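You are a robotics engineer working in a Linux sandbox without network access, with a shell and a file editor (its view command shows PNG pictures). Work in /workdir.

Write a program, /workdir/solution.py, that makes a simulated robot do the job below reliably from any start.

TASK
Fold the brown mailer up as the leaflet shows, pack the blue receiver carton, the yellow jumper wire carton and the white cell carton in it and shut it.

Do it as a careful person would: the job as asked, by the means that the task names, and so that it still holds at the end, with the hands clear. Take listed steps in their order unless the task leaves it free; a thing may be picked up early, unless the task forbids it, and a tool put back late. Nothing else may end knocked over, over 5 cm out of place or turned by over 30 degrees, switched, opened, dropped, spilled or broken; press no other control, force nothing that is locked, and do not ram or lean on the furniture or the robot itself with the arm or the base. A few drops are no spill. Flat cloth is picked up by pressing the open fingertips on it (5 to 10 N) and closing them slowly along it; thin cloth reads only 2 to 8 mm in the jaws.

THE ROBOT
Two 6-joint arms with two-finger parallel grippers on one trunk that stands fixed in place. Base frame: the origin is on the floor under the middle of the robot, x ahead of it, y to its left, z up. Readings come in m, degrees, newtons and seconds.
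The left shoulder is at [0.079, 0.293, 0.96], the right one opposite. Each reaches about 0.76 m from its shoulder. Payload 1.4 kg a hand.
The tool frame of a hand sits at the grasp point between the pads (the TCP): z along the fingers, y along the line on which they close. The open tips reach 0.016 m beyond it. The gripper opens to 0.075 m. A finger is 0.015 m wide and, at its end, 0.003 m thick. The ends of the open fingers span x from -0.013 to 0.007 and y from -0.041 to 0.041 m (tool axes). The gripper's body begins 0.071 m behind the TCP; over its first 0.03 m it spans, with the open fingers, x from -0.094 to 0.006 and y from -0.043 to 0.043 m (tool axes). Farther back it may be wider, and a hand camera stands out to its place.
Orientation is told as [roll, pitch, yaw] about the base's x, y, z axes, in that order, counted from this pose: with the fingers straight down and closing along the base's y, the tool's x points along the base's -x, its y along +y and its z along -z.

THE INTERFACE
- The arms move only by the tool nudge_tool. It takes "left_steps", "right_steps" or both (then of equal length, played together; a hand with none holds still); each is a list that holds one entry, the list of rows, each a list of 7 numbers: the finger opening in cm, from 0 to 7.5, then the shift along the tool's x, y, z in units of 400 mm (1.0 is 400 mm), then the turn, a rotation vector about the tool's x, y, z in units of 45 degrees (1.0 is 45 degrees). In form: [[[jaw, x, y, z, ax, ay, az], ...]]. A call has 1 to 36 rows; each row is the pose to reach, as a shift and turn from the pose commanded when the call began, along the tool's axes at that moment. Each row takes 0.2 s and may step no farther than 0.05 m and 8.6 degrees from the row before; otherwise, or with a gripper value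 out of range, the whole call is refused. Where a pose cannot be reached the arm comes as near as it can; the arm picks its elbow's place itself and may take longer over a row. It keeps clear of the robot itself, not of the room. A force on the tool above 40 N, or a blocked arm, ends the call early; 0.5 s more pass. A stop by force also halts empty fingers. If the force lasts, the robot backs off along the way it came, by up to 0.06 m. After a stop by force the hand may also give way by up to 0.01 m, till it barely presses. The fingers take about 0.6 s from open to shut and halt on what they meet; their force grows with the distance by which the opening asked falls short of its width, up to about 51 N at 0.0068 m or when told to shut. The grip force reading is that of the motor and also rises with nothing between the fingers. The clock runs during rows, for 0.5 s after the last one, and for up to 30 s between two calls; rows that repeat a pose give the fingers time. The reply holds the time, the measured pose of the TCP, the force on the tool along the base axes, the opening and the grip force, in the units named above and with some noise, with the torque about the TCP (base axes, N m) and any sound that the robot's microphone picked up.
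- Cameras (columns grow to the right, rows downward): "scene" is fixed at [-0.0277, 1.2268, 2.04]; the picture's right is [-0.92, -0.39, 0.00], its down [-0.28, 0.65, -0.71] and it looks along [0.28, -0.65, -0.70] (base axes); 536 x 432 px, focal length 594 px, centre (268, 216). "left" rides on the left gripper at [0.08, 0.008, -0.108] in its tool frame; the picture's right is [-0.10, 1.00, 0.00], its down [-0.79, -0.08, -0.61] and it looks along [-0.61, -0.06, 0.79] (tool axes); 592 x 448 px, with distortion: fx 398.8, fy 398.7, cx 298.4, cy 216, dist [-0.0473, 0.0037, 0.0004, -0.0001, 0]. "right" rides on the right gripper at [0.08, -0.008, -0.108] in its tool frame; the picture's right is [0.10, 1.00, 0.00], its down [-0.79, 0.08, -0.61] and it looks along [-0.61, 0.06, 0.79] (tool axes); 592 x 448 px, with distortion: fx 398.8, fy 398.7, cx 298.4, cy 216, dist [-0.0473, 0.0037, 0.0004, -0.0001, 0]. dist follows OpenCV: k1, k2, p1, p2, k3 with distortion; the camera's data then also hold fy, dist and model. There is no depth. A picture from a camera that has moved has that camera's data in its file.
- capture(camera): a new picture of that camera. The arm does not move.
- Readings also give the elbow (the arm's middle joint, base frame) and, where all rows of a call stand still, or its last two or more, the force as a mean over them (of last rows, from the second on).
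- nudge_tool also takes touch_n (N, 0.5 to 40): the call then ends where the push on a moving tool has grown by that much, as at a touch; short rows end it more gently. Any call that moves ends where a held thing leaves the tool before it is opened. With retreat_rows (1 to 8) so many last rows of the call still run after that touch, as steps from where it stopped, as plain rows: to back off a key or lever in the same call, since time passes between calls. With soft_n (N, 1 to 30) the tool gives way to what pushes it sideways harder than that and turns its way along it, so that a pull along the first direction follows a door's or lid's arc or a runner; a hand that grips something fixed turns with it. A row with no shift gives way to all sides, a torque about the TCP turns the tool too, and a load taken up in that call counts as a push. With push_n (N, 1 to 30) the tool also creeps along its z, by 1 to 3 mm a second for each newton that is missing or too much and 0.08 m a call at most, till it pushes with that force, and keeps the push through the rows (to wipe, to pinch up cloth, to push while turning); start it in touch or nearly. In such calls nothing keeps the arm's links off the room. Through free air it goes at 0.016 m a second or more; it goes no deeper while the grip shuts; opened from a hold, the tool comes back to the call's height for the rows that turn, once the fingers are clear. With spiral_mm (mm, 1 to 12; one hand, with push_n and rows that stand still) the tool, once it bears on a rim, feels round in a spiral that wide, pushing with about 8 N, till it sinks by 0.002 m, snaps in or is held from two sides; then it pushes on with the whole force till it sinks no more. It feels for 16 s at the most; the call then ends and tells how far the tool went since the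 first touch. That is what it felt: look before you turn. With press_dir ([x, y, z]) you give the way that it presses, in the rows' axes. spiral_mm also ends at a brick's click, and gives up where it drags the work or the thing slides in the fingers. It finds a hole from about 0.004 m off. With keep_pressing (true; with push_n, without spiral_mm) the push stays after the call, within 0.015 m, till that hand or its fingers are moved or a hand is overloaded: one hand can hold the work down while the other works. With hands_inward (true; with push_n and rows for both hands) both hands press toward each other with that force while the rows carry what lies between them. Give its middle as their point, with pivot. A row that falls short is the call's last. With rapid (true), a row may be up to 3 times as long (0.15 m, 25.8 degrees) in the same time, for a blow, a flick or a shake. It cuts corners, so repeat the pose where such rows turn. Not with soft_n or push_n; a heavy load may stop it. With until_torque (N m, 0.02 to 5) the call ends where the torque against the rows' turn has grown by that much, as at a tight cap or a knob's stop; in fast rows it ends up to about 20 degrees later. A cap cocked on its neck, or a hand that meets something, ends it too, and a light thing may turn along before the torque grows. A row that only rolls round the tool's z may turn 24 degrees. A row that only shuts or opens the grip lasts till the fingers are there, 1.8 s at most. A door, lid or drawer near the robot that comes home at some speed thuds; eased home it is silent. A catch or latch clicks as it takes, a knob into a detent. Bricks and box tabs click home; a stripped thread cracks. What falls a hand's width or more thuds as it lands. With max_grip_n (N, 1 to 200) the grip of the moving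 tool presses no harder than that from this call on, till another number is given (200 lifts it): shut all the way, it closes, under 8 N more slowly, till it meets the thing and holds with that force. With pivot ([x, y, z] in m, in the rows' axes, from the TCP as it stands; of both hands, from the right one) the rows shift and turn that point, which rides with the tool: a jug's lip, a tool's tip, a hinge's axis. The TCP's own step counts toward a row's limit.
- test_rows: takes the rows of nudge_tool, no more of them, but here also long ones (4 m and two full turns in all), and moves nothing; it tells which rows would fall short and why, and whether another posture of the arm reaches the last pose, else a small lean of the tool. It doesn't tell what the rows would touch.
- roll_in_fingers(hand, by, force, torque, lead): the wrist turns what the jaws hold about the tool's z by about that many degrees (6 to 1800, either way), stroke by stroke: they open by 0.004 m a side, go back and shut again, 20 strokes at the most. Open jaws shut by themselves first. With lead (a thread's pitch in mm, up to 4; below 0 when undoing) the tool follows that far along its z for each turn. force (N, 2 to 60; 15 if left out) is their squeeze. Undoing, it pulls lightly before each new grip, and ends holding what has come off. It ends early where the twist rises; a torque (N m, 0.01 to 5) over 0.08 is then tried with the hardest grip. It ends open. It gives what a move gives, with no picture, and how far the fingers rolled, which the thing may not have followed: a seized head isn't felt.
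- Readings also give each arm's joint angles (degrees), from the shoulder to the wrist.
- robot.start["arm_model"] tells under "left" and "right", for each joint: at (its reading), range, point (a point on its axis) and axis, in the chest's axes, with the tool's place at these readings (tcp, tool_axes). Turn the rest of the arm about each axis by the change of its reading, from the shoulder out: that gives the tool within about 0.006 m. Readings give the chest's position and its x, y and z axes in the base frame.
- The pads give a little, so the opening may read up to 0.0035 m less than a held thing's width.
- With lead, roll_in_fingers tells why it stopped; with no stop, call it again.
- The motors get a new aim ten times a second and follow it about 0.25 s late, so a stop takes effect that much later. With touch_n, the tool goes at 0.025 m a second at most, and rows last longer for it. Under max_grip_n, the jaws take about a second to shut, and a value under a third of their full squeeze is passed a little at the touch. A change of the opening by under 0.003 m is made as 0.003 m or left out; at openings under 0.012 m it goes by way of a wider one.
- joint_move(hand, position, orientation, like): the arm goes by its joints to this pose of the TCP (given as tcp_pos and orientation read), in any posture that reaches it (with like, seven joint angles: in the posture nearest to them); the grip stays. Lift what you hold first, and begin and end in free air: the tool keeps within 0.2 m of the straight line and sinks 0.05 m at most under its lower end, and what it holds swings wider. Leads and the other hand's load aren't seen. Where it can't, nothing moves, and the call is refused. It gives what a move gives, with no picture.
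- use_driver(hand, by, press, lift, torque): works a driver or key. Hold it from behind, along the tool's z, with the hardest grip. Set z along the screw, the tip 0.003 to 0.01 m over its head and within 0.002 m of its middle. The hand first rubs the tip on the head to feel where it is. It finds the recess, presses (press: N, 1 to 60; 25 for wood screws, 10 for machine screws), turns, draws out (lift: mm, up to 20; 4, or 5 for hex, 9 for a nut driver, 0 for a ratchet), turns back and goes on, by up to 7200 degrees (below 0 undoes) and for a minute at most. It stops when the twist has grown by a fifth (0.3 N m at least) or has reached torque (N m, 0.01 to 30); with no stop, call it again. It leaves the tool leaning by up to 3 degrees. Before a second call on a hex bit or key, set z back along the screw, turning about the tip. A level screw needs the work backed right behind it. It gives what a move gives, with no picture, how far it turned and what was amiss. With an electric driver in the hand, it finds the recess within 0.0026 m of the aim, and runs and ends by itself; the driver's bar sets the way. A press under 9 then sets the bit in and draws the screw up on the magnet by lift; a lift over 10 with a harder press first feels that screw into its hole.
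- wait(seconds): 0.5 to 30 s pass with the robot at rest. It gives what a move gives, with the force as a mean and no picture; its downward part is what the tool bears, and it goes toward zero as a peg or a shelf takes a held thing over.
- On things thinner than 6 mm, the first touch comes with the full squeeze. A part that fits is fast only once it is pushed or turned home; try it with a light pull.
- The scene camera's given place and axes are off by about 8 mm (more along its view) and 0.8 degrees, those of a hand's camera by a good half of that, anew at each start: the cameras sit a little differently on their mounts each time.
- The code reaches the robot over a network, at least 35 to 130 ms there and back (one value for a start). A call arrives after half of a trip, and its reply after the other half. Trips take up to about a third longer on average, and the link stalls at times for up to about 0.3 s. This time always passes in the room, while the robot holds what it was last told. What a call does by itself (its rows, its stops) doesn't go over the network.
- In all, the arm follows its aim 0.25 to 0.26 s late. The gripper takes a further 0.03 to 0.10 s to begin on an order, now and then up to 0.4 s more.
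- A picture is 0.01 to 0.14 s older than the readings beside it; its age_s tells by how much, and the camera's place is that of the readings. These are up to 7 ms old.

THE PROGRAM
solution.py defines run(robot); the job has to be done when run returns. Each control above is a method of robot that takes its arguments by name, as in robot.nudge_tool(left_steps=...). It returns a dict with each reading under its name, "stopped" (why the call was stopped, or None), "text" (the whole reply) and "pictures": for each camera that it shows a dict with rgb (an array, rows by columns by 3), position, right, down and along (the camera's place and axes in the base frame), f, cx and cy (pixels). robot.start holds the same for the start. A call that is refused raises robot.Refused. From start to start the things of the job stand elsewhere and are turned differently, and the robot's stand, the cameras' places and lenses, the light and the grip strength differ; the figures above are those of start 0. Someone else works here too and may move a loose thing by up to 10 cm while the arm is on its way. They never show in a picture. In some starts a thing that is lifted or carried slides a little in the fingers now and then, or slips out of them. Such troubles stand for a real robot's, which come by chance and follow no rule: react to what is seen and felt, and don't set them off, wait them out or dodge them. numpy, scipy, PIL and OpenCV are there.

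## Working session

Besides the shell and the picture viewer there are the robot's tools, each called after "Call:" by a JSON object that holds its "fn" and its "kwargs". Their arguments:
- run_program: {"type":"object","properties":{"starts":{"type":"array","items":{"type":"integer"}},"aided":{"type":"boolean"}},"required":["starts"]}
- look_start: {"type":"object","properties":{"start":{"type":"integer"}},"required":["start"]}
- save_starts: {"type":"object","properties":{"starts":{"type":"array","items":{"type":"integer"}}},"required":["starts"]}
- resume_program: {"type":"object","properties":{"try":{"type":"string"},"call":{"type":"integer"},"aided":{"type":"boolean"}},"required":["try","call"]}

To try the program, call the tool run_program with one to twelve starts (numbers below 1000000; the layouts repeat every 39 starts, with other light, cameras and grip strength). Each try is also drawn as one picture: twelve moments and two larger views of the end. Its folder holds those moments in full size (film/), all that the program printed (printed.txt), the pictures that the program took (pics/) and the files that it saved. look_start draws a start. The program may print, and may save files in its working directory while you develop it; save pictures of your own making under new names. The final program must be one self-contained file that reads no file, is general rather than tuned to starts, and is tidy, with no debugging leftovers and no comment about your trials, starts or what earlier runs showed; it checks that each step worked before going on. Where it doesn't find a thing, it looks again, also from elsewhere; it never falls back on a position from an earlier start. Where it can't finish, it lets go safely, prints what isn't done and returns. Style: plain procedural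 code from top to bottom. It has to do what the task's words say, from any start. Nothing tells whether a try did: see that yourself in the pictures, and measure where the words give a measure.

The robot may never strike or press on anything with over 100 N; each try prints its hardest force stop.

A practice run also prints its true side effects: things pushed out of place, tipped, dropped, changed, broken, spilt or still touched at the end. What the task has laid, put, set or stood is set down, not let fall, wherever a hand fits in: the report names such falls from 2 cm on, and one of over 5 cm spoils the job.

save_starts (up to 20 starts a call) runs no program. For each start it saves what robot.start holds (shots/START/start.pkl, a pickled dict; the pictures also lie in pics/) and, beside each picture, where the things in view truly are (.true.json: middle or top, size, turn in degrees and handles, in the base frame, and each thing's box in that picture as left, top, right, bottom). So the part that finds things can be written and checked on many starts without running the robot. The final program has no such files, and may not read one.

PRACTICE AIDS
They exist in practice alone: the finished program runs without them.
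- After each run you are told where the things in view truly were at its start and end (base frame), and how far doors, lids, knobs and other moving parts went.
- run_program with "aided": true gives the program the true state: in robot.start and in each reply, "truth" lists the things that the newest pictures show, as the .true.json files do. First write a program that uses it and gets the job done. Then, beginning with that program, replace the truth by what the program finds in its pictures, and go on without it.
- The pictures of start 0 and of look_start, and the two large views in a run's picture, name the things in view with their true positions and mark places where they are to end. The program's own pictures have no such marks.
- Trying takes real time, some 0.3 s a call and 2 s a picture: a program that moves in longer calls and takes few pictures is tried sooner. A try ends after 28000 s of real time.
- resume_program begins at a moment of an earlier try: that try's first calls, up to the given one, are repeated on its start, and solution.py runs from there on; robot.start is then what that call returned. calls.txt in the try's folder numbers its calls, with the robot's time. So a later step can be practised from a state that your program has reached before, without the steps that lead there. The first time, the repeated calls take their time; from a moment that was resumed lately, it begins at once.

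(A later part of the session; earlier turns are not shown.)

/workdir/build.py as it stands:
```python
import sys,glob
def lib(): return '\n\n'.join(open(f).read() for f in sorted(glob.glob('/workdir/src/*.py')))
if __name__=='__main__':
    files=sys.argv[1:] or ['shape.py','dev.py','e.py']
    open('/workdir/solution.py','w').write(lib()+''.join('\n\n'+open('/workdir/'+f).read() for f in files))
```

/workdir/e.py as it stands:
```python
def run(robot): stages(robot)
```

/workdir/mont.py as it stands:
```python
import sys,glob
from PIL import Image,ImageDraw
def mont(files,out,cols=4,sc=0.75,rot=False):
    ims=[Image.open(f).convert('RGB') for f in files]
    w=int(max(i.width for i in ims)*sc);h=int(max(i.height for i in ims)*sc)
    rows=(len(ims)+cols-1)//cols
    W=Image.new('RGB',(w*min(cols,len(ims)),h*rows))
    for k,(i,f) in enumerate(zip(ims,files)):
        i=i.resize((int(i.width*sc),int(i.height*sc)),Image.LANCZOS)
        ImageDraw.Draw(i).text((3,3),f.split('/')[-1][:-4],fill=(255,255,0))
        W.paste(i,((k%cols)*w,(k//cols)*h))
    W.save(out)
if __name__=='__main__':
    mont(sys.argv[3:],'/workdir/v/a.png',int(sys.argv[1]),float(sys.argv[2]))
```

```bash
cd /workdir && ls runs/144_start448/ && grep -n "tuck" runs/144_start448/log.txt | head -40; tail -60 runs/144_start448/log.txt | cut -c1-260
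```

```text
calls.txt
ck_astride+.pkl
ck_astride-.pkl
ck_back.pkl
ck_ears+.pkl
ck_ears-.pkl
ck_found.pkl
ck_front.pkl
ck_left.pkl
ck_lifted+.pkl
ck_lifted-.pkl
ck_packed.pkl
ck_placed.pkl
ck_right.pkl
ck_tuck.pkl
ck_wings.pkl
film
film.png
k001.pkl
k002.pkl
k003.pkl
k004.pkl
k005.pkl
k006.pkl
k009.pkl
k012.pkl
k013.pkl
k014.pkl
k016.pkl
k018.pkl
k020.pkl
k022.pkl
k025.pkl
k026.pkl
k028.pkl
k030.pkl
k032.pkl
k035.pkl
k036.pkl
k037.pkl
k038.pkl
k040.pkl
k041.pkl
k042.pkl
k043.pkl
k044.pkl
k045.pkl
k046.pkl
k047.pkl
k048.pkl
k049.pkl
k050.pkl
k051.pkl
k052.pkl
k053.pkl
k054.pkl
k055.pkl
k056.pkl
k057.pkl
k058.pkl
k060.pkl
k061.pkl
k062.pkl
k063.pkl
k064.pkl
k066.pkl
k067.pkl
k068.pkl
k069.pkl
k071.pkl
k072.pkl
k073.pkl
k075.pkl
k076.pkl
k077.pkl
k079.pkl
k080.pkl
k083.pkl
k084.pkl
k085.pkl
k088.pkl
k089.pkl
k092.pkl
k093.pkl
k094.pkl
k097.pkl
log.txt
pics
printed.txt
s001_carton_r.png
s002_carton_r.png
s003_carton_r.png
s004_carton_r.png
s005_carton_r.png
s006_look_r.png
s006_look_s.png
s007_raised_s.png
s008_over_s.png
s009_look_l.png
s009_look_s.png
s010_tipped_s.png
s011_over_s.png
s012_look_r.png
s012_look_s.png
s013_look_l.png
s013_look_s.png
s014_look_r.png
s014_look_s.png
s015_flap_s.png
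s016_look_r.png
s016_look_s.png
s017_flap_s.png
s018_look_r.png
s018_look_s.png
s019_upright_s.png
s020_look_r.png
s020_look_s.png
s021_under_s.png
s022_look_r.png
s022_look_s.png
s023_r75_s.png
s024_r155_s.png
s025_look_r.png
s025_look_s.png
s026_look_l.png
s026_look_s.png
s027_flap_s.png
s028_look_l.png
s028_look_s.png
s029_flap_s.png
s030_look_l.png
s030_look_s.png
s031_under_s.png
s032_look_l.png
s032_look_s.png
s033_r75_s.png
s034_r155_s.png
s035_look_l.png
s035_look_s.png
s036_look_l.png
s036_look_s.png
s037_look_r.png
s037_look_s.png
s038_carton_r.png
s039_down_r.png
s040_look_r.png
s040_look_s.png
s041_carton_r.png
s042_carton_r.png
s043_carton_r.png
s044_look_l.png
s044_look_s.png
s045_carton_r.png
s046_carton_r.png
s047_look_l.png
s047_look_s.png
s048_look_r.png
s048_look_s.png
s049_carton_r.png
s050_look_l.png
s050_look_s.png
s051_carton_r.png
s052_carton_r.png
s053_carton_r.png
s054_carton_r.png
s055_look_l.png
s055_look_s.png
s056_look_r.png
s056_look_s.png
s057_carton_r.png
s058_carton_r.png
s059_down_r.png
s060_look_r.png
s060_look_s.png
s061_carton_r.png
s062_look_r.png
s062_look_s.png
s063_carton_r.png
s064_carton_r.png
s065_down_r.png
s066_look_r.png
s066_look_s.png
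s067_carton_r.png
s068_look_l.png
s068_look_s.png
s069_look_r.png
s069_look_s.png
s070_flap_s.png
s071_look_r.png
s071_look_s.png
s072_look_l.png
s072_look_s.png
s073_look_l.png
s073_look_s.png
s074_flap_s.png
s075_look_l.png
s075_look_s.png
s076_look_l.png
s076_look_s.png
s077_look_r.png
s077_look_s.png
s078_tuck_s.png
s079_look_r.png
s079_look_s.png
s080_look_l.png
s080_look_s.png
s081_l63_s.png
s082_pressed_s.png
s083_look_l.png
s083_look_s.png
s084_look_r.png
s084_look_s.png
s085_look_l.png
s085_look_s.png
s086_l63_s.png
s087_pressed_s.png
s088_look_l.png
s088_look_s.png
s089_look_l.png
s089_look_s.png
s090_l63_s.png
s091_pressed_s.png
s092_look_l.png
s092_look_s.png
s093_look_r.png
s093_look_s.png
s094_look_l.png
s094_look_s.png
s095_l63_s.png
s096_pressed_s.png
s097_look_l.png
s097_look_s.png
s098_fail_s.png
s099_fail_l.png
s100_fail_r.png
solution.py
236:tuck pinched 0.0021
238:tuck bw=89 fw=89 lbe=90 liw=88 llwg=93 low=90 lwt=92 ld=4 riw=94 rlwg=91 rwt=85 tf=91 | [0.441, 0.149, 0.742] -88.0 t0
241:look r  tuck=47/46 lid=2/1 err [0.7 0.7] 0.1 moved [1. 1.]
242:CK tuck 809
252:look l  lid=-0/-1 tuck=58/57 err [ 2.  -1.6] 0.1 moved [1. 2.]
267:look l  lid=-1/-1 tuck=62/61 err [ 2.1 -1.5] 0.1 moved [0. 3.]
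278:look l  lid=-1/-1 tuck=63/62 err [ 1.9 -1.2] -0.4 moved [1. 2.]
293:look l  lid=-1/-1 tuck=65/65 err [ 1.5 -1.1] 0.1 moved [1. 3.]
302:    ("shut the lid", lambda: work("left", shut_lid, ("lid", "tuck"), 90)),
pressed bw=90 fw=90 lbe=90 liw=88 llwg=93 low=90 lwt=92 ld=-1 rbe=90 riw=94 rlwg=90 row=90 rwt=85 | [0.441, 0.149, 0.741] -89.0 t0
leave r at [-38.7 -88.2  62. ] goal [-35.8 -88.7  66. ] dq [ 0.6  6.3  3.6  6.7  5.5 -1.1] F [-0.8, -2.3, 19.7]
  fit 0.97
look l  lid=-0/-1 tuck=58/57 err [ 2.  -1.6] 0.1 moved [1. 2.]
AGAIN shut_lid
hold 0.0903 r at [-39.2 -92.7  59.9] goal [-35.  -90.3  66. ] dq [ 0.7  6.2  3.7  5.9  3.5 -2.2] F [-1.2, -2.8, 17.9]
AGAIN hold_side
  fit 0.98
look r   err [ 1.8 -0.6] -0.3 moved [-0.  1.]
hold 0.0883 r at [-37.9 -89.6  62.6] goal [-35.  -88.3  66. ] dq [ 0.5  6.5  3.8  6.1  3.2 -2.2] F [-0.1, -3.1, 18.6]
  fit 0.97
look l   err [ 1.6 -2. ] -0.7 moved [-0. -1.]
    l at [-30.2   4.4  74.7] goal [-25.1  -4.5  86.4] dq [ 0.4  0.9  0.9 -1.6  1.2 -0.2] F [1.0, 0.9, 3.0]
l63 bw=90 fw=90 liw=88 llwg=93 lwt=92 ld=1 rbe=90 riw=94 rlwg=90 row=90 rwt=86 tf=75 | [0.441, 0.152, 0.741] -89.0 t0
    l at [-73.2   7.7  40.7] goal [-45.   -4.5  68.3] dq [-0.3  1.2  0.9 -0.7  0.9 -0.6] F [0.2, -0.2, 3.3]
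pressed bw=90 fw=90 lbe=90 liw=88 llwg=93 low=90 lwt=92 ld=-1 rbe=90 riw=94 rlwg=90 row=90 rwt=86 tf=75 | [0.441, 0.152, 0.741] -90.0 t0
leave r at [-37.7 -87.   62.4] goal [-34.2 -87.3  66. ] dq [ 0.6  6.3  3.8  6.5  4.2 -2.1] F [-0.3, -2.6, 18.8]
  fit 0.97
look l  lid=-1/-1 tuck=62/61 err [ 2.1 -1.5] 0.1 moved [0. 3.]
AGAIN shut_lid
hold 0.0903 r at [-39.2 -91.6  60.7] goal [-35.  -90.3  66. ] dq [ 0.4  6.2  3.8  6.1  4.7 -1.9] F [0.1, -1.2, 20.7]
  fit 0.97
look l   err [ 2.2 -1.5] -0.2 moved [0. 0.]
    l at [-28.    3.7  78.4] goal [-25.1  -4.5  86.4] dq [ 0.6  1.1  0.6 -1.9  1.2 -0.2] F [1.0, 0.8, 3.1]
l63 bw=90 fw=90 liw=88 llwg=93 lwt=91 rbe=90 riw=94 rlwg=90 row=90 rwt=86 tf=76 | [0.442, 0.154, 0.741] -90.0 t0
    l at [-74.7   7.7  40. ] goal [-45.   -4.5  68.3] dq [-0.3  1.3  0.5 -0.5  0.9 -0.7] F [-0.1, -0.7, 3.2]
pressed bw=90 fw=90 lbe=90 liw=88 llwg=93 low=90 lwt=91 ld=-1 rbe=90 riw=93 rlwg=90 row=90 rwt=86 tf=76 | [0.442, 0.154, 0.741] -90.0 t0
leave r at [-38.8 -89.8  61.1] goal [-34.8 -90.5  66. ] dq [ 0.3  6.3  3.3  7.2  5.2 -2. ] F [0.2, -1.7, 16.7]
  fit 0.97
look l  lid=-1/-1 tuck=63/62 err [ 1.9 -1.2] -0.4 moved [1. 2.]
AGAIN shut_lid
hold 0.0903 r at [ -74.9 -134.8    0.3] goal [-35.  -90.3  66. ] dq [ 0.4  1.5  0.8  1.3  1.2 -0.5] F [0.9, 0.0, 4.3]
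AGAIN hold_side
  fit 0.98
look r   err [1.  0.3] -0.4 moved [-1.  1.]
hold 0.0883 r at [-38.7 -90.   62.6] goal [-35.  -88.3  66. ] dq [ 0.5  6.6  3.7  6.2  4.7 -0.9] F [-1.8, -3.7, 18.8]
  fit 0.98
look l   err [ 1.7 -2.2] -0.8 moved [ 1. -2.]
    l at [-26.    1.7  81.3] goal [-25.1  -4.5  86.4] dq [ 0.5  1.2  0.3 -1.4  1.1 -0. ] F [1.1, 1.0, 2.9]
l63 fw=90 liw=88 llwg=93 lwt=91 rbe=90 riw=93 rlwg=90 row=90 rwt=86 tf=78 | [0.442, 0.156, 0.741] -90.0 t0
    l at [-74.3   6.6  39.8] goal [-45.   -4.5  68.3] dq [-0.3  1.1  0.7 -0.7  1.1 -0.6] F [-0.4, -1.1, 2.9]
pressed bw=90 fw=90 lbe=90 liw=88 llwg=93 low=90 lwt=91 ld=-1 rbe=90 riw=93 rlwg=90 row=90 rwt=86 tf=78 | [0.442, 0.156, 0.741] -90.0 t0
leave r at [-37.9 -86.5  62.5] goal [-34.9 -86.6  66. ] dq [ 0.4  6.4  3.9  6.3  4.7 -1.3] F [-1.7, -2.7, 19.7]
  fit 0.97
look l  lid=-1/-1 tuck=65/65 err [ 1.5 -1.1] 0.1 moved [1. 3.]
AGAIN shut_lid
Traceback (most recent call last):
  File "solution.py", line 2575, in stages
    insist(globals()["stage_"+s]); checkpoint(s)
    ~~~~~~^^^^^^^^^^^^^^^^^^^^^^^
  File "solution.py", line 2366, in insist
    return stage()
  File "solution.py", line 2358, in <lambda>
    ("shut the lid", lambda: work("left", shut_lid, ("lid", "tuck"), 90)),
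                             ~~~~^^^^^^^^^^^^^^^^^^^^^^^^^^^^^^^^^^^^^^^
  File "solution.py", line 1142, in work
    raise Unfinished(f"the mailer's panel '{panels[0]}' doesn't stay folded")
<run_path>.Unfinished: the mailer's panel 'lid' doesn't stay folded

fail lbe=90 liw=88 llwg=93 low=90 lwt=91 rbe=90 riw=93 rlwg=90 row=90 rwt=86 tf=65 | [0.443, 0.157, 0.741] -91.0 t0
```

```bash
cd /workdir && sed -n 228,252p runs/144_start448/log.txt | cut -c1-240; tail -40 runs/142_start448/solution.py; cat dev.py | head -120
```

```text
  fit 0.96
look l  wing-=91/93 lid=-1/-1 err [ 2.1 -3.5] -1.0 moved [ 1. -1.]
CK wings 777
  fit 0.96
look l   err [ 2.2 -3.2] -1.0 moved [0. 0.]
hold 0.0903 l at [-39.4  90.1  65.3] goal [-35.   90.3  66. ] dq [ 0.8  5.   3.  -0.3  5.8 -2.1] F [1.6, 3.1, 21.4]
  fit 0.98
look r   err [ 2.  -0.7] -0.5 moved [-0.  3.]
tuck pinched 0.0021
    r at [ 24.4 -45.3 169.2] goal [ 28.9 -48.  167. ] dq [ 0.   1.3 -1.4 -1.9  1.7 -2.3] F [-5.0, -4.3, 5.4]
tuck bw=89 fw=89 lbe=90 liw=88 llwg=93 low=90 lwt=92 ld=4 riw=94 rlwg=91 rwt=85 tf=91 | [0.441, 0.149, 0.742] -88.0 t0
leave l at [-38.2  86.4  65.6] goal [-33.9  88.1  66. ] dq [ 0.9  4.9  2.8  0.2  6.7 -2. ] F [-0.6, 3.0, 20.2]
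  fit 0.99
look r  tuck=47/46 lid=2/1 err [0.7 0.7] 0.1 moved [1. 1.]
CK tuck 809
hold 0.0903 r at [-38.5 -91.4  62. ] goal [-35.  -90.3  66. ] dq [ 0.5  6.3  3.9  5.7  5.1 -0.9] F [1.7, -2.0, 21.4]
  fit 0.97
look l   err [ 2.  -1.4] -0.4 moved [ 1. -2.]
    l at [-30.2   4.7  75.6] goal [-25.1  -4.5  86.4] dq [ 0.4  1.2  0.8 -1.5  1.3 -0.3] F [-0.5, 0.4, 4.5]
l63 bw=90 fw=90 liw=88 llwg=93 low=90 lwt=92 rbe=90 riw=94 rlwg=90 row=90 rwt=85 tf=72 | [0.44, 0.149, 0.741] -89.0 t0
    l at [-75.8  10.   40.2] goal [-45.   -4.5  68.3] dq [-0.2  1.4  0.5 -0.8  0.9 -0.4] F [-0.3, -0.6, 2.8]
pressed bw=90 fw=90 lbe=90 liw=88 llwg=93 low=90 lwt=92 ld=-1 rbe=90 riw=94 rlwg=90 row=90 rwt=85 | [0.441, 0.149, 0.741] -89.0 t0
leave r at [-38.7 -88.2  62. ] goal [-35.8 -88.7  66. ] dq [ 0.6  6.3  3.6  6.7  5.5 -1.1] F [-0.8, -2.3, 19.7]
  fit 0.97
look l  lid=-0/-1 tuck=58/57 err [ 2.  -1.6] 0.1 moved [1. 2.]
def found_box():
    if 'brown mailer' not in world['robot'].truth: return
    world['corr']=world['box']@np.linalg.inv(raw_box()); log('absolute',np.round((world['box']-raw_box())[:2,3]*1000,1),round(np.degrees(heading(world['corr'])),2))
def resume(robot,run,last='parked'):
    import glob
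    def far(f):
        c=pickle.load(open(f,'rb')); return abs(c[1]['reply']['time_s']-robot.start['time_s'])*0.01+sum(np.abs(np.array(c[1]['reply'][h+'_joint angles'])-robot.start[h+'_joint angles']).sum() for h in HANDS)
    fs=[f for s in STAGES for f in glob.glob(f'/workdir/runs/{run}*/ck_{s}.pkl') if os.path.dirname(f)!=os.getcwd()]
    stages(robot,run,os.path.basename(min(fs,key=far))[3:-4],last)
def restore_k(robot,run,k):
    import glob
    d=pickle.load(open(glob.glob(f'/workdir/runs/{run}*/k{k:03d}.pkl')[0],'rb')); world.update(d['world']); arms.update(d['arms'])
    world.update(robot=Proxy(robot,d['n']),reply=robot.start,views=[]); world.setdefault('done',[]); world.setdefault('creased',[]); world['robot'].truth=d['truth']; log('restored',d['n']); return d
def watch(*hands):
    global send
    _s=send
    def send(aims,**k):
        try: _s(aims,**k)
        finally:
            for h in hands:
                if h in aims: log(world['robot'].n,where(h),np.degrees(read_joints(h)+arms[h]['offset']-arms[h]['q']).round(1),world['reply'][h+'_ft_torque'])

def _bench_of(box):
    return box @ frame(turn(-Z * np.round(heading(box) / (np.pi / 2)) * np.pi / 2))


RUN='141';ERR=(0,0,0)
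def trace(hand,force,lag):
        take('scene'); take('left'); A=true_angles(); B=np.linalg.inv(_bench_of(true_box())); p=B@true_pose(hand); j=world['reply']['left_grip_width']
        tips=sorted(place(p,[(0.005,j/2,0),(0.005,-j/2,0)]).tolist())
        cor=LID_CREASE+0.1048*leaning(A['lid'])[0]; loc=lambda t,a: np.round(leaning(a)@(np.array(t)-cor)*1000)
        log('   lid %.0f tuck %.0f fw %.0f'%(A['lid'],A['tuck'],A['front']),'near',np.round(np.array(tips[0])[[0,2]]*1000),loc(tips[0],A['lid']+A['tuck']),'far',np.round(np.array(tips[1])[[0,2]]*1000),loc(tips[1],A['lid']),'f %.1f lag %.1f'%(force,lag*1000), 'tilt',world['robot'].truth['brown mailer']['tilt'])
_tuck_in=tuck_in
def tuck_in(hand,bench,*a):
    global ERR
    e,ERR=ERR,(0,0,0)
    _tuck_in(hand,shifted(bench,np.array(e)/1000),*a)
@guarded
def run(robot):
    restore(robot,RUN,'tuck'); stage_shut()
# ---- development helpers (not part of the final program)
import pickle,os,sys,time as _time,traceback
np.set_printoptions(precision=4,suppress=True,linewidth=200)
_LOG=open('log.txt','a')
def log(*a): print(*a,file=_LOG,flush=True)
class Proxy:
    def __init__(s,robot,n=0): s.r=robot;s.n=n;s.start=robot.start;s.Refused=robot.Refused;s.truth={}
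    def __getattr__(s,name):
        f=getattr(s.r,name)
        def call(**k):
            s.n+=1; r=f(**k)
            for t in r.get('truth') or []: s.truth[t['name']]=dict(t,n=s.n)
            x=[l for l in r['text'].split('\n') if not l.startswith(('stops so far','time_s','left_','right_','chest','taken','left joints allow','right joints allow'))]
            if (x or r.get('stopped')) and name!='test_rows': log('  !',s.n,r.get('stopped') or '',' / '.join(x)[:300])
            return r
        return call
def checkpoint(name):
    n=world['robot'].n
    pickle.dump((n,dict({k:v for k,v in world.items() if k!='robot'},_truth=world['robot'].truth),arms),open(f'ck_{name}.pkl','wb')); log('CK',name,n)
def restore(robot,run,name):
    import glob
    runs=run if isinstance(run,(list,tuple)) else [run]
    cands=[pickle.load(open(f,'rb')) for r in runs for f in glob.glob(f'/workdir/runs/{r if isinstance(r,str) else "%03d"%r}*/ck_{name}.pkl') if os.path.dirname(f)!=os.getcwd()]
    def far(c): return abs(c[1]['reply']['time_s']-robot.start['time_s'])*0.01+sum(np.abs(np.array(c[1]['reply'][h+'_joint angles'])-robot.start[h+'_joint angles']).sum() for h in HANDS)
    n,w,a=min(cands,key=far); log('restored',n,round(far((n,w,a)),2))
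    world.update(w);arms.update(a);world['robot']=Proxy(robot,n);world['robot'].truth=world.pop('_truth',{});[world.setdefault(k,v) for k,v in dict(carrying=None,holder=None,creased=[],rolled=[],floor=0.0,done=[]).items()]
    world['packed']=world['packed'] or {}
    for v in arms.values(): v['force']=np.r_[v['force'],np.zeros(6-len(v['force']))]
_SN=[0]
def snap(tag,*cams):
    out=[]
    for c in cams or ('scene',):
        v=take(c);_SN[0]+=1;out.append(v)
        cv2.imwrite(f's{_SN[0]:03d}_{tag}_{c[0]}.png',v['rgb'][:,:,::-1])
    log(tag,angles()); return out
def angles():
    T=world['robot'].truth; n=world['robot'].n
    s=' '.join(''.join(w[0] for w in k.split()[2:])+('d' if k.endswith('lid') else '')+('g' if k.endswith('wing') else '')+'=%.0f'%t['now'] for k,t in sorted(T.items()) if 'now' in t and t['n']>n-4 and abs(t['now'])>0.6)
    m=T.get('brown mailer')
    return s+(f" | {m['centre']} {m['yaw']} t{m['tilt']}" if m else '')
def where(hand,B=None):
    p=true_pose(hand); g=arms[hand]['goal']
    if B is not None: p=np.linalg.inv(B)@p; g=np.linalg.inv(B)@g
    return f"{hand[0]} at {np.round(p[:3,3]*1000,1)} goal {np.round(g[:3,3]*1000,1)} dq {np.round(np.degrees(inverse(hand,arms[hand]['sent'],arms[hand]['q'])[0]-read_joints(hand)),1)} F {world['reply'][hand+'_contact_force']}"
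def test(paths):
    to_tcp=frame(origin=-TIP);steps={}
    for hand,poses in paths.items():
        back=np.linalg.inv(arms[hand]['sent']@to_tcp);rows=[]
        for pose in poses:
            q=inverse(hand,pose,arms[hand]['q'])[0]; step=back@forward(hand,q-arms[hand]['offset'])@to_tcp
            rows.append(np.r_[100*arms[hand]['jaw'],step[:3,3]/0.4,turn_of(step[:3,:3])/np.radians(45)].tolist())
        steps[hand+'_steps']=[rows]
    return world['robot'].test_rows(**steps)['text']
def low(hand,pose,jaw): return (place(pose,grippts(hand,jaw))[:,2].min()-TABLE)*1000
_move=move
def move(paths,speed=0.15,jaw=None,rest=0,**o):
    for hand,poses in paths.items():
        j=jaw.get(hand) if isinstance(jaw,dict) else jaw; j=arms[hand]['jaw'] if j is None else j
        for k,p in enumerate(poses):
            p=p[0] if isinstance(p,tuple) else p
            z=low(hand,p,max(j,arms[hand]['jaw']) if k==0 else j)
            if z<-2.5: log(f'  ?? {hand} stop {k} is {z:.0f} mm under the table')
    _move(paths,speed,jaw,rest,**o)
    c=clearance(read_joints('left')+arms['left']['offset'],arms['left']['jaw'],read_joints('right')+arms['right']['offset'],arms['right']['jaw'])
    d=clearance(*[v for h in HANDS for v in (inverse(h,arms[h]['sent'],arms[h]['q'])[0],arms[h]['jaw'])])
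    if c[0]<0.015 or d[0]<0.025: log(f'  ?? arms {c[0]*1000:.0f} mm apart {c[1]} {c[2]}; commanded {d[0]*1000:.0f} {d[1]} {d[2]}')
def mark(tag,hand=None,cams=None):
    if hand: log('   ',where(hand,bench_of()))
    snap(tag,*(cams or ('scene',)))
def raw_box():
    T=world['robot'].truth; m=T['brown mailer']; yaw=np.radians(m['yaw']); P=[(0,0)];Q=[m['centre'][:2]]
    for k,p in (('front wall',(0,-0.054)),('back wall',(0,0.054)),('left outer wall',(-0.0909,0)),('right outer wall',(0.0909,0))):
        t=T.get('brown mailer '+k)
        if t and t['n']==m['n']: P.append(p);Q.append(t['pivot'][:2])
    P=np.array(P);Q=np.array(Q)
    f=least_squares(lambda v:np.r_[((P@turn(Z*v[2])[:2,:2].T+v[:2])-Q).ravel()/0.0003,(v[2]-yaw)/0.005],np.r_[Q[0],yaw]).x
    return flat_frame(*f)
def true_box(): return world['corr']@raw_box()
NAMES={'front':'front wall','back':'back wall','lid':'lid','tuck':'tuck flap'}
for _s,_w in (('+','right'),('-','left')):
    NAMES.update({'front ear'+_s:_w+' front ear','back ear'+_s:_w+' back ear','wing'+_s:_w+' lid wing','outer'+_s:_w+' outer wall','top'+_s:_w+' wall top','inner'+_s:_w+' inner wall'})
def true_angles():
    T=world['robot'].truth; return {k:T['brown mailer '+v]['now'] for k,v in NAMES.items() if 'brown mailer '+v in T}
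def keep(tag,views,**more):
    _SN[0]+=1; n=world['robot'].n
    for v in views: cv2.imwrite(f"s{_SN[0]:03d}_{tag}_{v['name'][0]}.png",v['rgb'][:,:,::-1])
    pickle.dump(dict(tag=tag,views=views,world={k:v for k,v in world.items() if k not in('robot','views','reply')},arms=arms,box=true_box() if AIDED() else None,angles=true_angles(),
        cartons={c:true_carton(c) for c in CARTONS if AIDED() and any(k.startswith(c) for k in world['robot'].truth)},truth=world['robot'].truth,n=n,**more),open(f'k{_SN[0]:03d}.pkl','wb'))
AIDED=lambda: 'corr' in world and bool(world['robot'].truth)
_take=take; LAST={}
def take(name):
    LAST[name]=_take(name); return LAST[name]
_locate=locate
def locate(hand,names):
    prior=dict(box=world['box'],angles=dict(world['angles'])); ok=_locate(hand,names); now=dict(box=world['box'],angles=world['angles'])
    for v in LAST.values(): v.pop('planes',None)
    world.update(prior); keep('look',[LAST[hand],LAST['scene']],names=names,est=now); world.update(now)
    T=true_angles() if AIDED() else {}; s=''
    if AIDED(): s=f"err {np.round((world['box']-true_box())[:2,3]*1000,1)} {np.degrees(wrap(heading(world['box'])-heading(true_box()))):.1f}"
    log('look',hand[0],'' if ok else 'NOT FOUND',' '.join(f"{n}={angle_of(n):.0f}/{T.get(n,np.nan):.0f}" for n in names),s,'moved',np.round((world['box']-prior['box'])[:2,3]*1000))
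    return ok
_spot=spot_carton
def spot_carton(view,name,middle,reach,floors=(TABLE,),least=0.55,swivel=90):
    p=_spot(view,name,middle,reach,floors,least,swivel)
    if not view.get('kept'): view['kept']=1; keep('carton',[view],name=name)
    if p is not None:
        s=''
        if AIDED() and any(k.startswith(name) for k in world['robot'].truth): T=true_carton(name); s=f"err {np.round((p-T)[:2,3]*1000,1)} {(np.degrees(heading(p)-heading(T))+90)%180-90:.1f}"
        log('carton',name,np.round(p[:3,3],3),s)
    return p
STAGES=['found','placed','front','right','left','packed','tuck','shut','parked']
for _s,(_w,_f) in zip(STAGES,JOB): globals()['stage_'+_s]=_f
def stages(robot,run=None,after=None,last='parked'):
    if run: restore(robot,run,after)
    else: set_up(Proxy(robot))
    try:
        for s in STAGES[STAGES.index(after)+1 if after else 0:STAGES.index(last)+1]:
            insist(globals()["stage_"+s]); checkpoint(s)
    except Exception: log(traceback.format_exc()[-900:]); snap('fail','scene','left','right')
def guarded(f):
```

```bash
cd /workdir && python3 mont.py 2 1 runs/144_start448/s080_look_l.png runs/144_start448/s081_l63_s.png runs/144_start448/s083_look_l.png runs/144_start448/s086_l63_s.png; cat runs/142_start448/log.txt | cut -c1-240
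```

```text
restored 760 0.2
hold 0.0915 r at [-39.  -92.2  61.7] goal [-35.  -91.5  66. ] dq [ 0.4  6.3  3.8  5.9  4.8 -1.2] F [0.0, -1.2, 20.8]
  fit 0.97
look l   err [ 1.5 -1.8] -0.4 moved [ 1. -2.]
   lid 6 tuck 58 fw 90 near [ 12. 191.] [39.  6.] far [ 59. 197.] [27. 18.] f 0.0 lag 5.5 tilt 0
   lid 10 tuck 68 fw 90 near [ -1. 180.] [40.  3.] far [ 49. 186.] [16. 15.] f 0.2 lag 5.4 tilt 0
   lid 14 tuck 77 fw 90 near [-11. 167.] [41.  2.] far [ 42. 175.] [ 6. 14.] f 0.4 lag 2.2 tilt 0
   lid 17 tuck 89 fw 90 near [-16. 155.] [41.  2.] far [ 33. 163.] [-4.  9.] f 0.5 lag 2.8 tilt 0
   lid 22 tuck 100 fw 90 near [-19. 143.] [41.  2.] far [ 27. 151.] [-14.   6.] f 0.4 lag 6.4 tilt 0
   lid 28 tuck 109 fw 90 near [-24. 129.] [41.  2.] far [ 19. 138.] [-24.   3.] f 0.2 lag 5.8 tilt 0
   lid 30 tuck 115 fw 90 near [-25. 120.] [45.  2.] far [ 18. 131.] [-29.   1.] f 0.2 lag 8.3 tilt 0
   lid 38 tuck 118 fw 90 near [-29. 109.] [44.  2.] far [ 12. 123.] [-32.   1.] f 0.6 lag 6.7 tilt 0
   lid 45 tuck 118 fw 90 near [-33.  99.] [43.  2.] far [  6. 116.] [-34.   2.] f 0.9 lag 6.1 tilt 0
   lid 50 tuck 119 fw 90 near [-36.  90.] [43.  3.] far [  2. 111.] [-34.   2.] f 1.3 lag 5.4 tilt 0
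   lid 55 tuck 119 fw 90 near [-38.  83.] [42.  3.] far [ -1. 105.] [-35.   2.] f 1.6 lag 4.4 tilt 0
   lid 64 tuck 119 fw 90 near [-40.  71.] [40.  3.] far [-3. 95.] [-40.   2.] f 1.9 lag 3.1 tilt 0
    l at [-23.6  -2.2  85.1] goal [-25.1  -4.5  86.4] dq [ 0.   1.8  0.8  0.1  1.3 -0.1] F [-2.5, 0.9, 6.5]
l63 fw=90 llwg=92 low=90 lwt=88 ld=64 rfe=90 riw=98 rlwg=91 row=90 rwt=81 tf=119 | [0.437, 0.15, 0.741] -89.0 t0
   lid 74 tuck 102 fw 90 near [-55.  62.] [32.  7.] far [-14.  86.] [-33.   2.] f 4.5 lag -11.2 tilt 0
   lid 77 tuck 100 fw 90 near [-56.  61.] [28.  7.] far [-14.  83.] [-34.   2.] f 3.6 lag -9.5 tilt 0
   lid 78 tuck 100 fw 90 near [-65.  62.] [25. 16.] far [-14.  81.] [-34.   2.] f 2.8 lag -7.1 tilt 0
   lid 79 tuck 99 fw 90 near [-70.  66.] [20. 22.] far [-11.  80.] [-37.   2.] f 2.1 lag -4.1 tilt 0
   lid 79 tuck 99 fw 90 near [-70.  71.] [15. 21.] far [-10.  80.] [-38.   2.] f 1.6 lag 0.0 tilt 0
   lid 84 tuck 95 fw 90 near [-69.  72.] [ 4. 20.] far [-9. 73.] [-41.   2.] f 1.6 lag 0.8 tilt 0
    l at [-42.1  -3.5  65.2] goal [-45.   -4.5  68.3] dq [-0.2  4.   3.   1.5  1.1 -0.1] F [0.6, -0.5, 18.1]
pressed bw=91 fw=89 llwg=92 low=90 lwt=88 ld=91 riw=98 row=90 rwt=81 tf=88 | [0.437, 0.151, 0.741] -88.0 t0
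  fit 0.95
look l  lid=95/91 tuck=93/88 err [ 1.9 -3.2] -1.0 moved [ 1. -0.]
```

View /workdir/v/a.png

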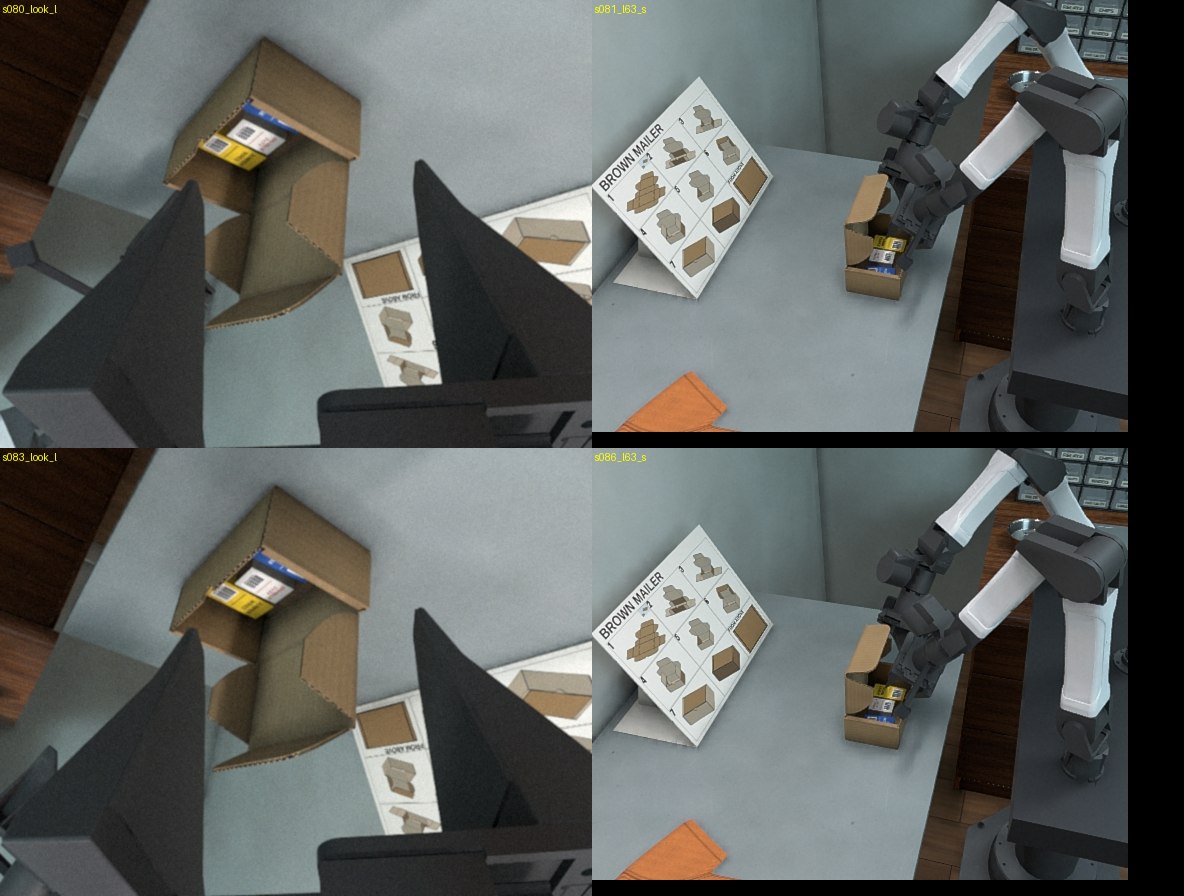

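```bash
cd /workdir && cp -r src src_bak_1140 && grep -n "^def move" -A48 src/a_core.py; grep -n "tuck" src/b_0model.py; tail -16 runs/142_start448/solution.py > e_trace.py; sed -e "s/ERR=(0,0,0)$/ERR=(0,0,0)/" e_trace.py | sed -e "s/^RUN='141';ERR=(0,0,0)/RUN='141';ERR=(-6,0,0)/" > e.py; cat e.py; python3 build.py
```

```text
298:def move(paths, speed=0.15, jaw=None, rest=0, **options):
299-    """Takes the fingertips of one hand or both through lists of poses."""
300-    aims = {}
301-    for hand, poses in paths.items():
302-        opening = jaw.get(hand) if isinstance(jaw, dict) else jaw
303-        rows = plan(hand, poses, speed, arms[hand]["jaw"] if opening is None else opening)
304-        aims[hand] = rows
305-    count = max(len(rows) for rows in aims.values()) + rest
306-    send({hand: rows + rows[-1:] * (count - len(rows)) for hand, rows in aims.items()}, **options)
307-
308-
309-def go(hand, *poses, speed=0.2, jaw=None, rest=0):
310-    move({hand: list(poses)}, speed, jaw, rest)
311-
312-
313-def settle(hand):
314-    """Corrects what friction has left of a move through free air."""
315-    arm = arms[hand]
316-    for _ in range(4):
317-        if gap(true_pose(hand), forward(hand, arm["q"]))[0] < 0.0012:
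318-            return
319-        error = arm["q"] - arm["offset"] - read_joints(hand)
320-        held = (arm["lead"] + error) * np.sign(error)
321-        fresh = np.sign(error) * np.maximum(held, 0.85 * FRICTION)
322-        arm["lead"] = np.where(np.abs(error) > np.radians(0.1), fresh, arm["lead"] * 0.8)
323-        send({hand: [(command(hand), arm["jaw"])] * 3})
324-
325-
326-def tool(position, yaw=0.0, pitch=0.0, roll=0.0):
327-    """A pose of the fingertips: straight down, then rolled, pitched and turned."""
328-    return frame(spin(Z, yaw) @ spin(Y, pitch) @ spin(X, roll) @ DOWN, position)
329-
330-
331-def bearing(hand, point):
332-    base = arms[hand]["point"][0]
333-    return np.degrees(np.arctan2(point[1] - base[1], point[0] - base[0]))
334-
335-
336-def solve(hand, pose, margin=3.0):
337-    """Joint angles for a pose that keep clear of the joints' limits, or None."""
338-    low, high = arms[hand]["range"].T
339-    for twist in (0.0, 1.5, -1.5):
340-        q, miss = inverse(hand, pose, np.array([np.radians(bearing(hand, pose[:3, 3])), 0.6, 1.6, 0.9, 1.57, twist]))
341-        if miss < 1e-4 and np.minimum(q - low, high - q).min() > np.radians(margin):
342-            return q
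343-    return None
344-
345-
346-def clear_of_shelf(pose):
16:        "tuck": ("lid", Y, 222, both_halves([(76, 222), (76, 265), (71, 277), (60, 281.5)]))}


RUN='141';ERR=(-6,0,0)
def trace(hand,force,lag):
        take('scene'); take('left'); A=true_angles(); B=np.linalg.inv(_bench_of(true_box())); p=B@true_pose(hand); j=world['reply']['left_grip_width']
        tips=sorted(place(p,[(0.005,j/2,0),(0.005,-j/2,0)]).tolist())
        cor=LID_CREASE+0.1048*leaning(A['lid'])[0]; loc=lambda t,a: np.round(leaning(a)@(np.array(t)-cor)*1000)
        log('   lid %.0f tuck %.0f fw %.0f'%(A['lid'],A['tuck'],A['front']),'near',np.round(np.array(tips[0])[[0,2]]*1000),loc(tips[0],A['lid']+A['tuck']),'far',np.round(np.array(tips[1])[[0,2]]*1000),loc(tips[1],A['lid']),'f %.1f lag %.1f'%(force,lag*1000), 'tilt',world['robot'].truth['brown mailer']['tilt'])
_tuck_in=tuck_in
def tuck_in(hand,bench,*a):
    global ERR
    e,ERR=ERR,(0,0,0)
    _tuck_in(hand,shifted(bench,np.array(e)/1000),*a)
@guarded
def run(robot):
    restore(robot,RUN,'tuck'); stage_shut()
```

Call:
{"fn": "resume_program", "kwargs": {"try": "141_start448", "call": 760, "aided": true}}

```text
start 448: the program ran to its end; ended at 2233 s after 378 calls; force stops 0; side effects: none; picture: runs/145_start448/film.png
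truly, at the start (base frame, m): brown mailer middle [0.426, 0.142, 0.741], turned -40.0 degrees; blue receiver carton middle [0.402, -0.057, 0.748], turned 145.0 degrees; brown mailer inside top [0.428, 0.145, 0.743], turned -40.0 degrees; yellow jumper wire carton middle [0.742, -0.156, 0.748], turned -54.0 degrees; white cell carton middle [0.551, -0.126, 0.749], turned 36.0 degrees; brown mailer left outer wall middle [0.332, 0.221, 0.741], turned to -0.0 degrees (shut 90.0, open 0.0); brown mailer left wall top middle [0.305, 0.243, 0.741], turned to -0.0 degrees (shut 90.0, open 0.0); brown mailer left front ear middle [0.286, 0.149, 0.741], turned to -0.0 degrees (shut 90.0, open 0.0); brown mailer left back ear middle [0.394, 0.278, 0.741], turned to 0.0 degrees (shut 90.0, open 0.0); brown mailer left inner wall middle [0.279, 0.265, 0.741], turned to -0.0 degrees (shut 90.0, open 0.0); brown mailer front wall middle [0.371, 0.077, 0.741], turned to 0.0 degrees (shut 90.0, open 0.0); brown mailer back wall middle [0.48, 0.208, 0.741], turned to -0.0 degrees (shut 90.0, open 0.0); brown mailer left lid wing middle [0.456, 0.338, 0.741], turned to 0.0 degrees (shut 90.0, open 0.0); brown mailer lid middle [0.534, 0.272, 0.741], turned to -0.0 degrees (shut 90.0, open 0.0); brown mailer right front ear middle [0.457, 0.006, 0.741], turned to -0.0 degrees (shut 90.0, open 0.0); brown mailer right outer wall middle [0.519, 0.064, 0.741], turned to -0.0 degrees (shut 90.0, open 0.0)
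truly, at the end (base frame, m): brown mailer middle [0.438, 0.159, 0.741], turned -89.0 degrees; blue receiver carton middle [0.439, 0.204, 0.751], turned 94.0 degrees; yellow jumper wire carton middle [0.437, 0.108, 0.751], turned -87.0 degrees; white cell carton middle [0.441, 0.153, 0.752], turned -87.0 degrees; brown mailer left lid wing middle [0.432, 0.237, 0.813], turned to 91.6 degrees (shut 90.0, open 0.0); brown mailer left wall top middle [0.436, 0.246, 0.805], turned to 87.6 degrees (shut 90.0, open 0.0); brown mailer right lid wing middle [0.436, 0.079, 0.813], turned to 90.5 degrees (shut 90.0, open 0.0); brown mailer tuck flap middle [0.39, 0.157, 0.885], turned to -31.9 degrees (shut 90.0, open 0.0); brown mailer right wall top middle [0.44, 0.071, 0.805], turned to 81.9 degrees (shut 90.0, open 0.0); brown mailer left outer wall middle [0.435, 0.25, 0.773], turned to 89.6 degrees (shut 90.0, open 0.0); brown mailer left inner wall middle [0.436, 0.243, 0.774], turned to 91.7 degrees (shut 90.0, open 0.0); brown mailer right outer wall middle [0.44, 0.068, 0.773], turned to 89.6 degrees (shut 90.0, open 0.0); brown mailer right inner wall middle [0.44, 0.075, 0.774], turned to 97.4 degrees (shut 90.0, open 0.0); brown mailer lid middle [0.446, 0.159, 0.832], turned to 56.9 degrees (shut 90.0, open 0.0); brown mailer front wall middle [0.383, 0.157, 0.773], turned to 89.3 degrees (shut 90.0, open 0.0); brown mailer back wall middle [0.491, 0.16, 0.773], turned to 90.9 degrees (shut 90.0, open 0.0)
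truly, parts that move: brown mailer left outer wall turns from 90 (shut) to 0 (open) degrees: -0 at the start, -0 to 89.6 on the way, 89.6 at the end; brown mailer left wall top turns from 90 (shut) to 0 (open) degrees: -0 at the start, -0 to 88.2 on the way, 87.6 at the end; brown mailer left front ear turns from 90 (shut) to 0 (open) degrees: -0 at the start, -0 to -0 on the way, -0 at the end; brown mailer left back ear turns from 90 (shut) to 0 (open) degrees: 0 at the start, 0 to 89.5 on the way, 89.5 at the end; brown mailer left inner wall turns from 90 (shut) to 0 (open) degrees: -0 at the start, -0 to 91.7 on the way, 91.7 at the end; brown mailer front wall turns from 90 (shut) to 0 (open) degrees: 0 at the start, 0 to 89.7 on the way, 89.3 at the end; brown mailer back wall turns from 90 (shut) to 0 (open) degrees: -0 at the start, -0 to 91.2 on the way, 90.9 at the end; brown mailer left lid wing turns from 90 (shut) to 0 (open) degrees: 0 at the start, 0 to 91.9 on the way, 91.6 at the end
```

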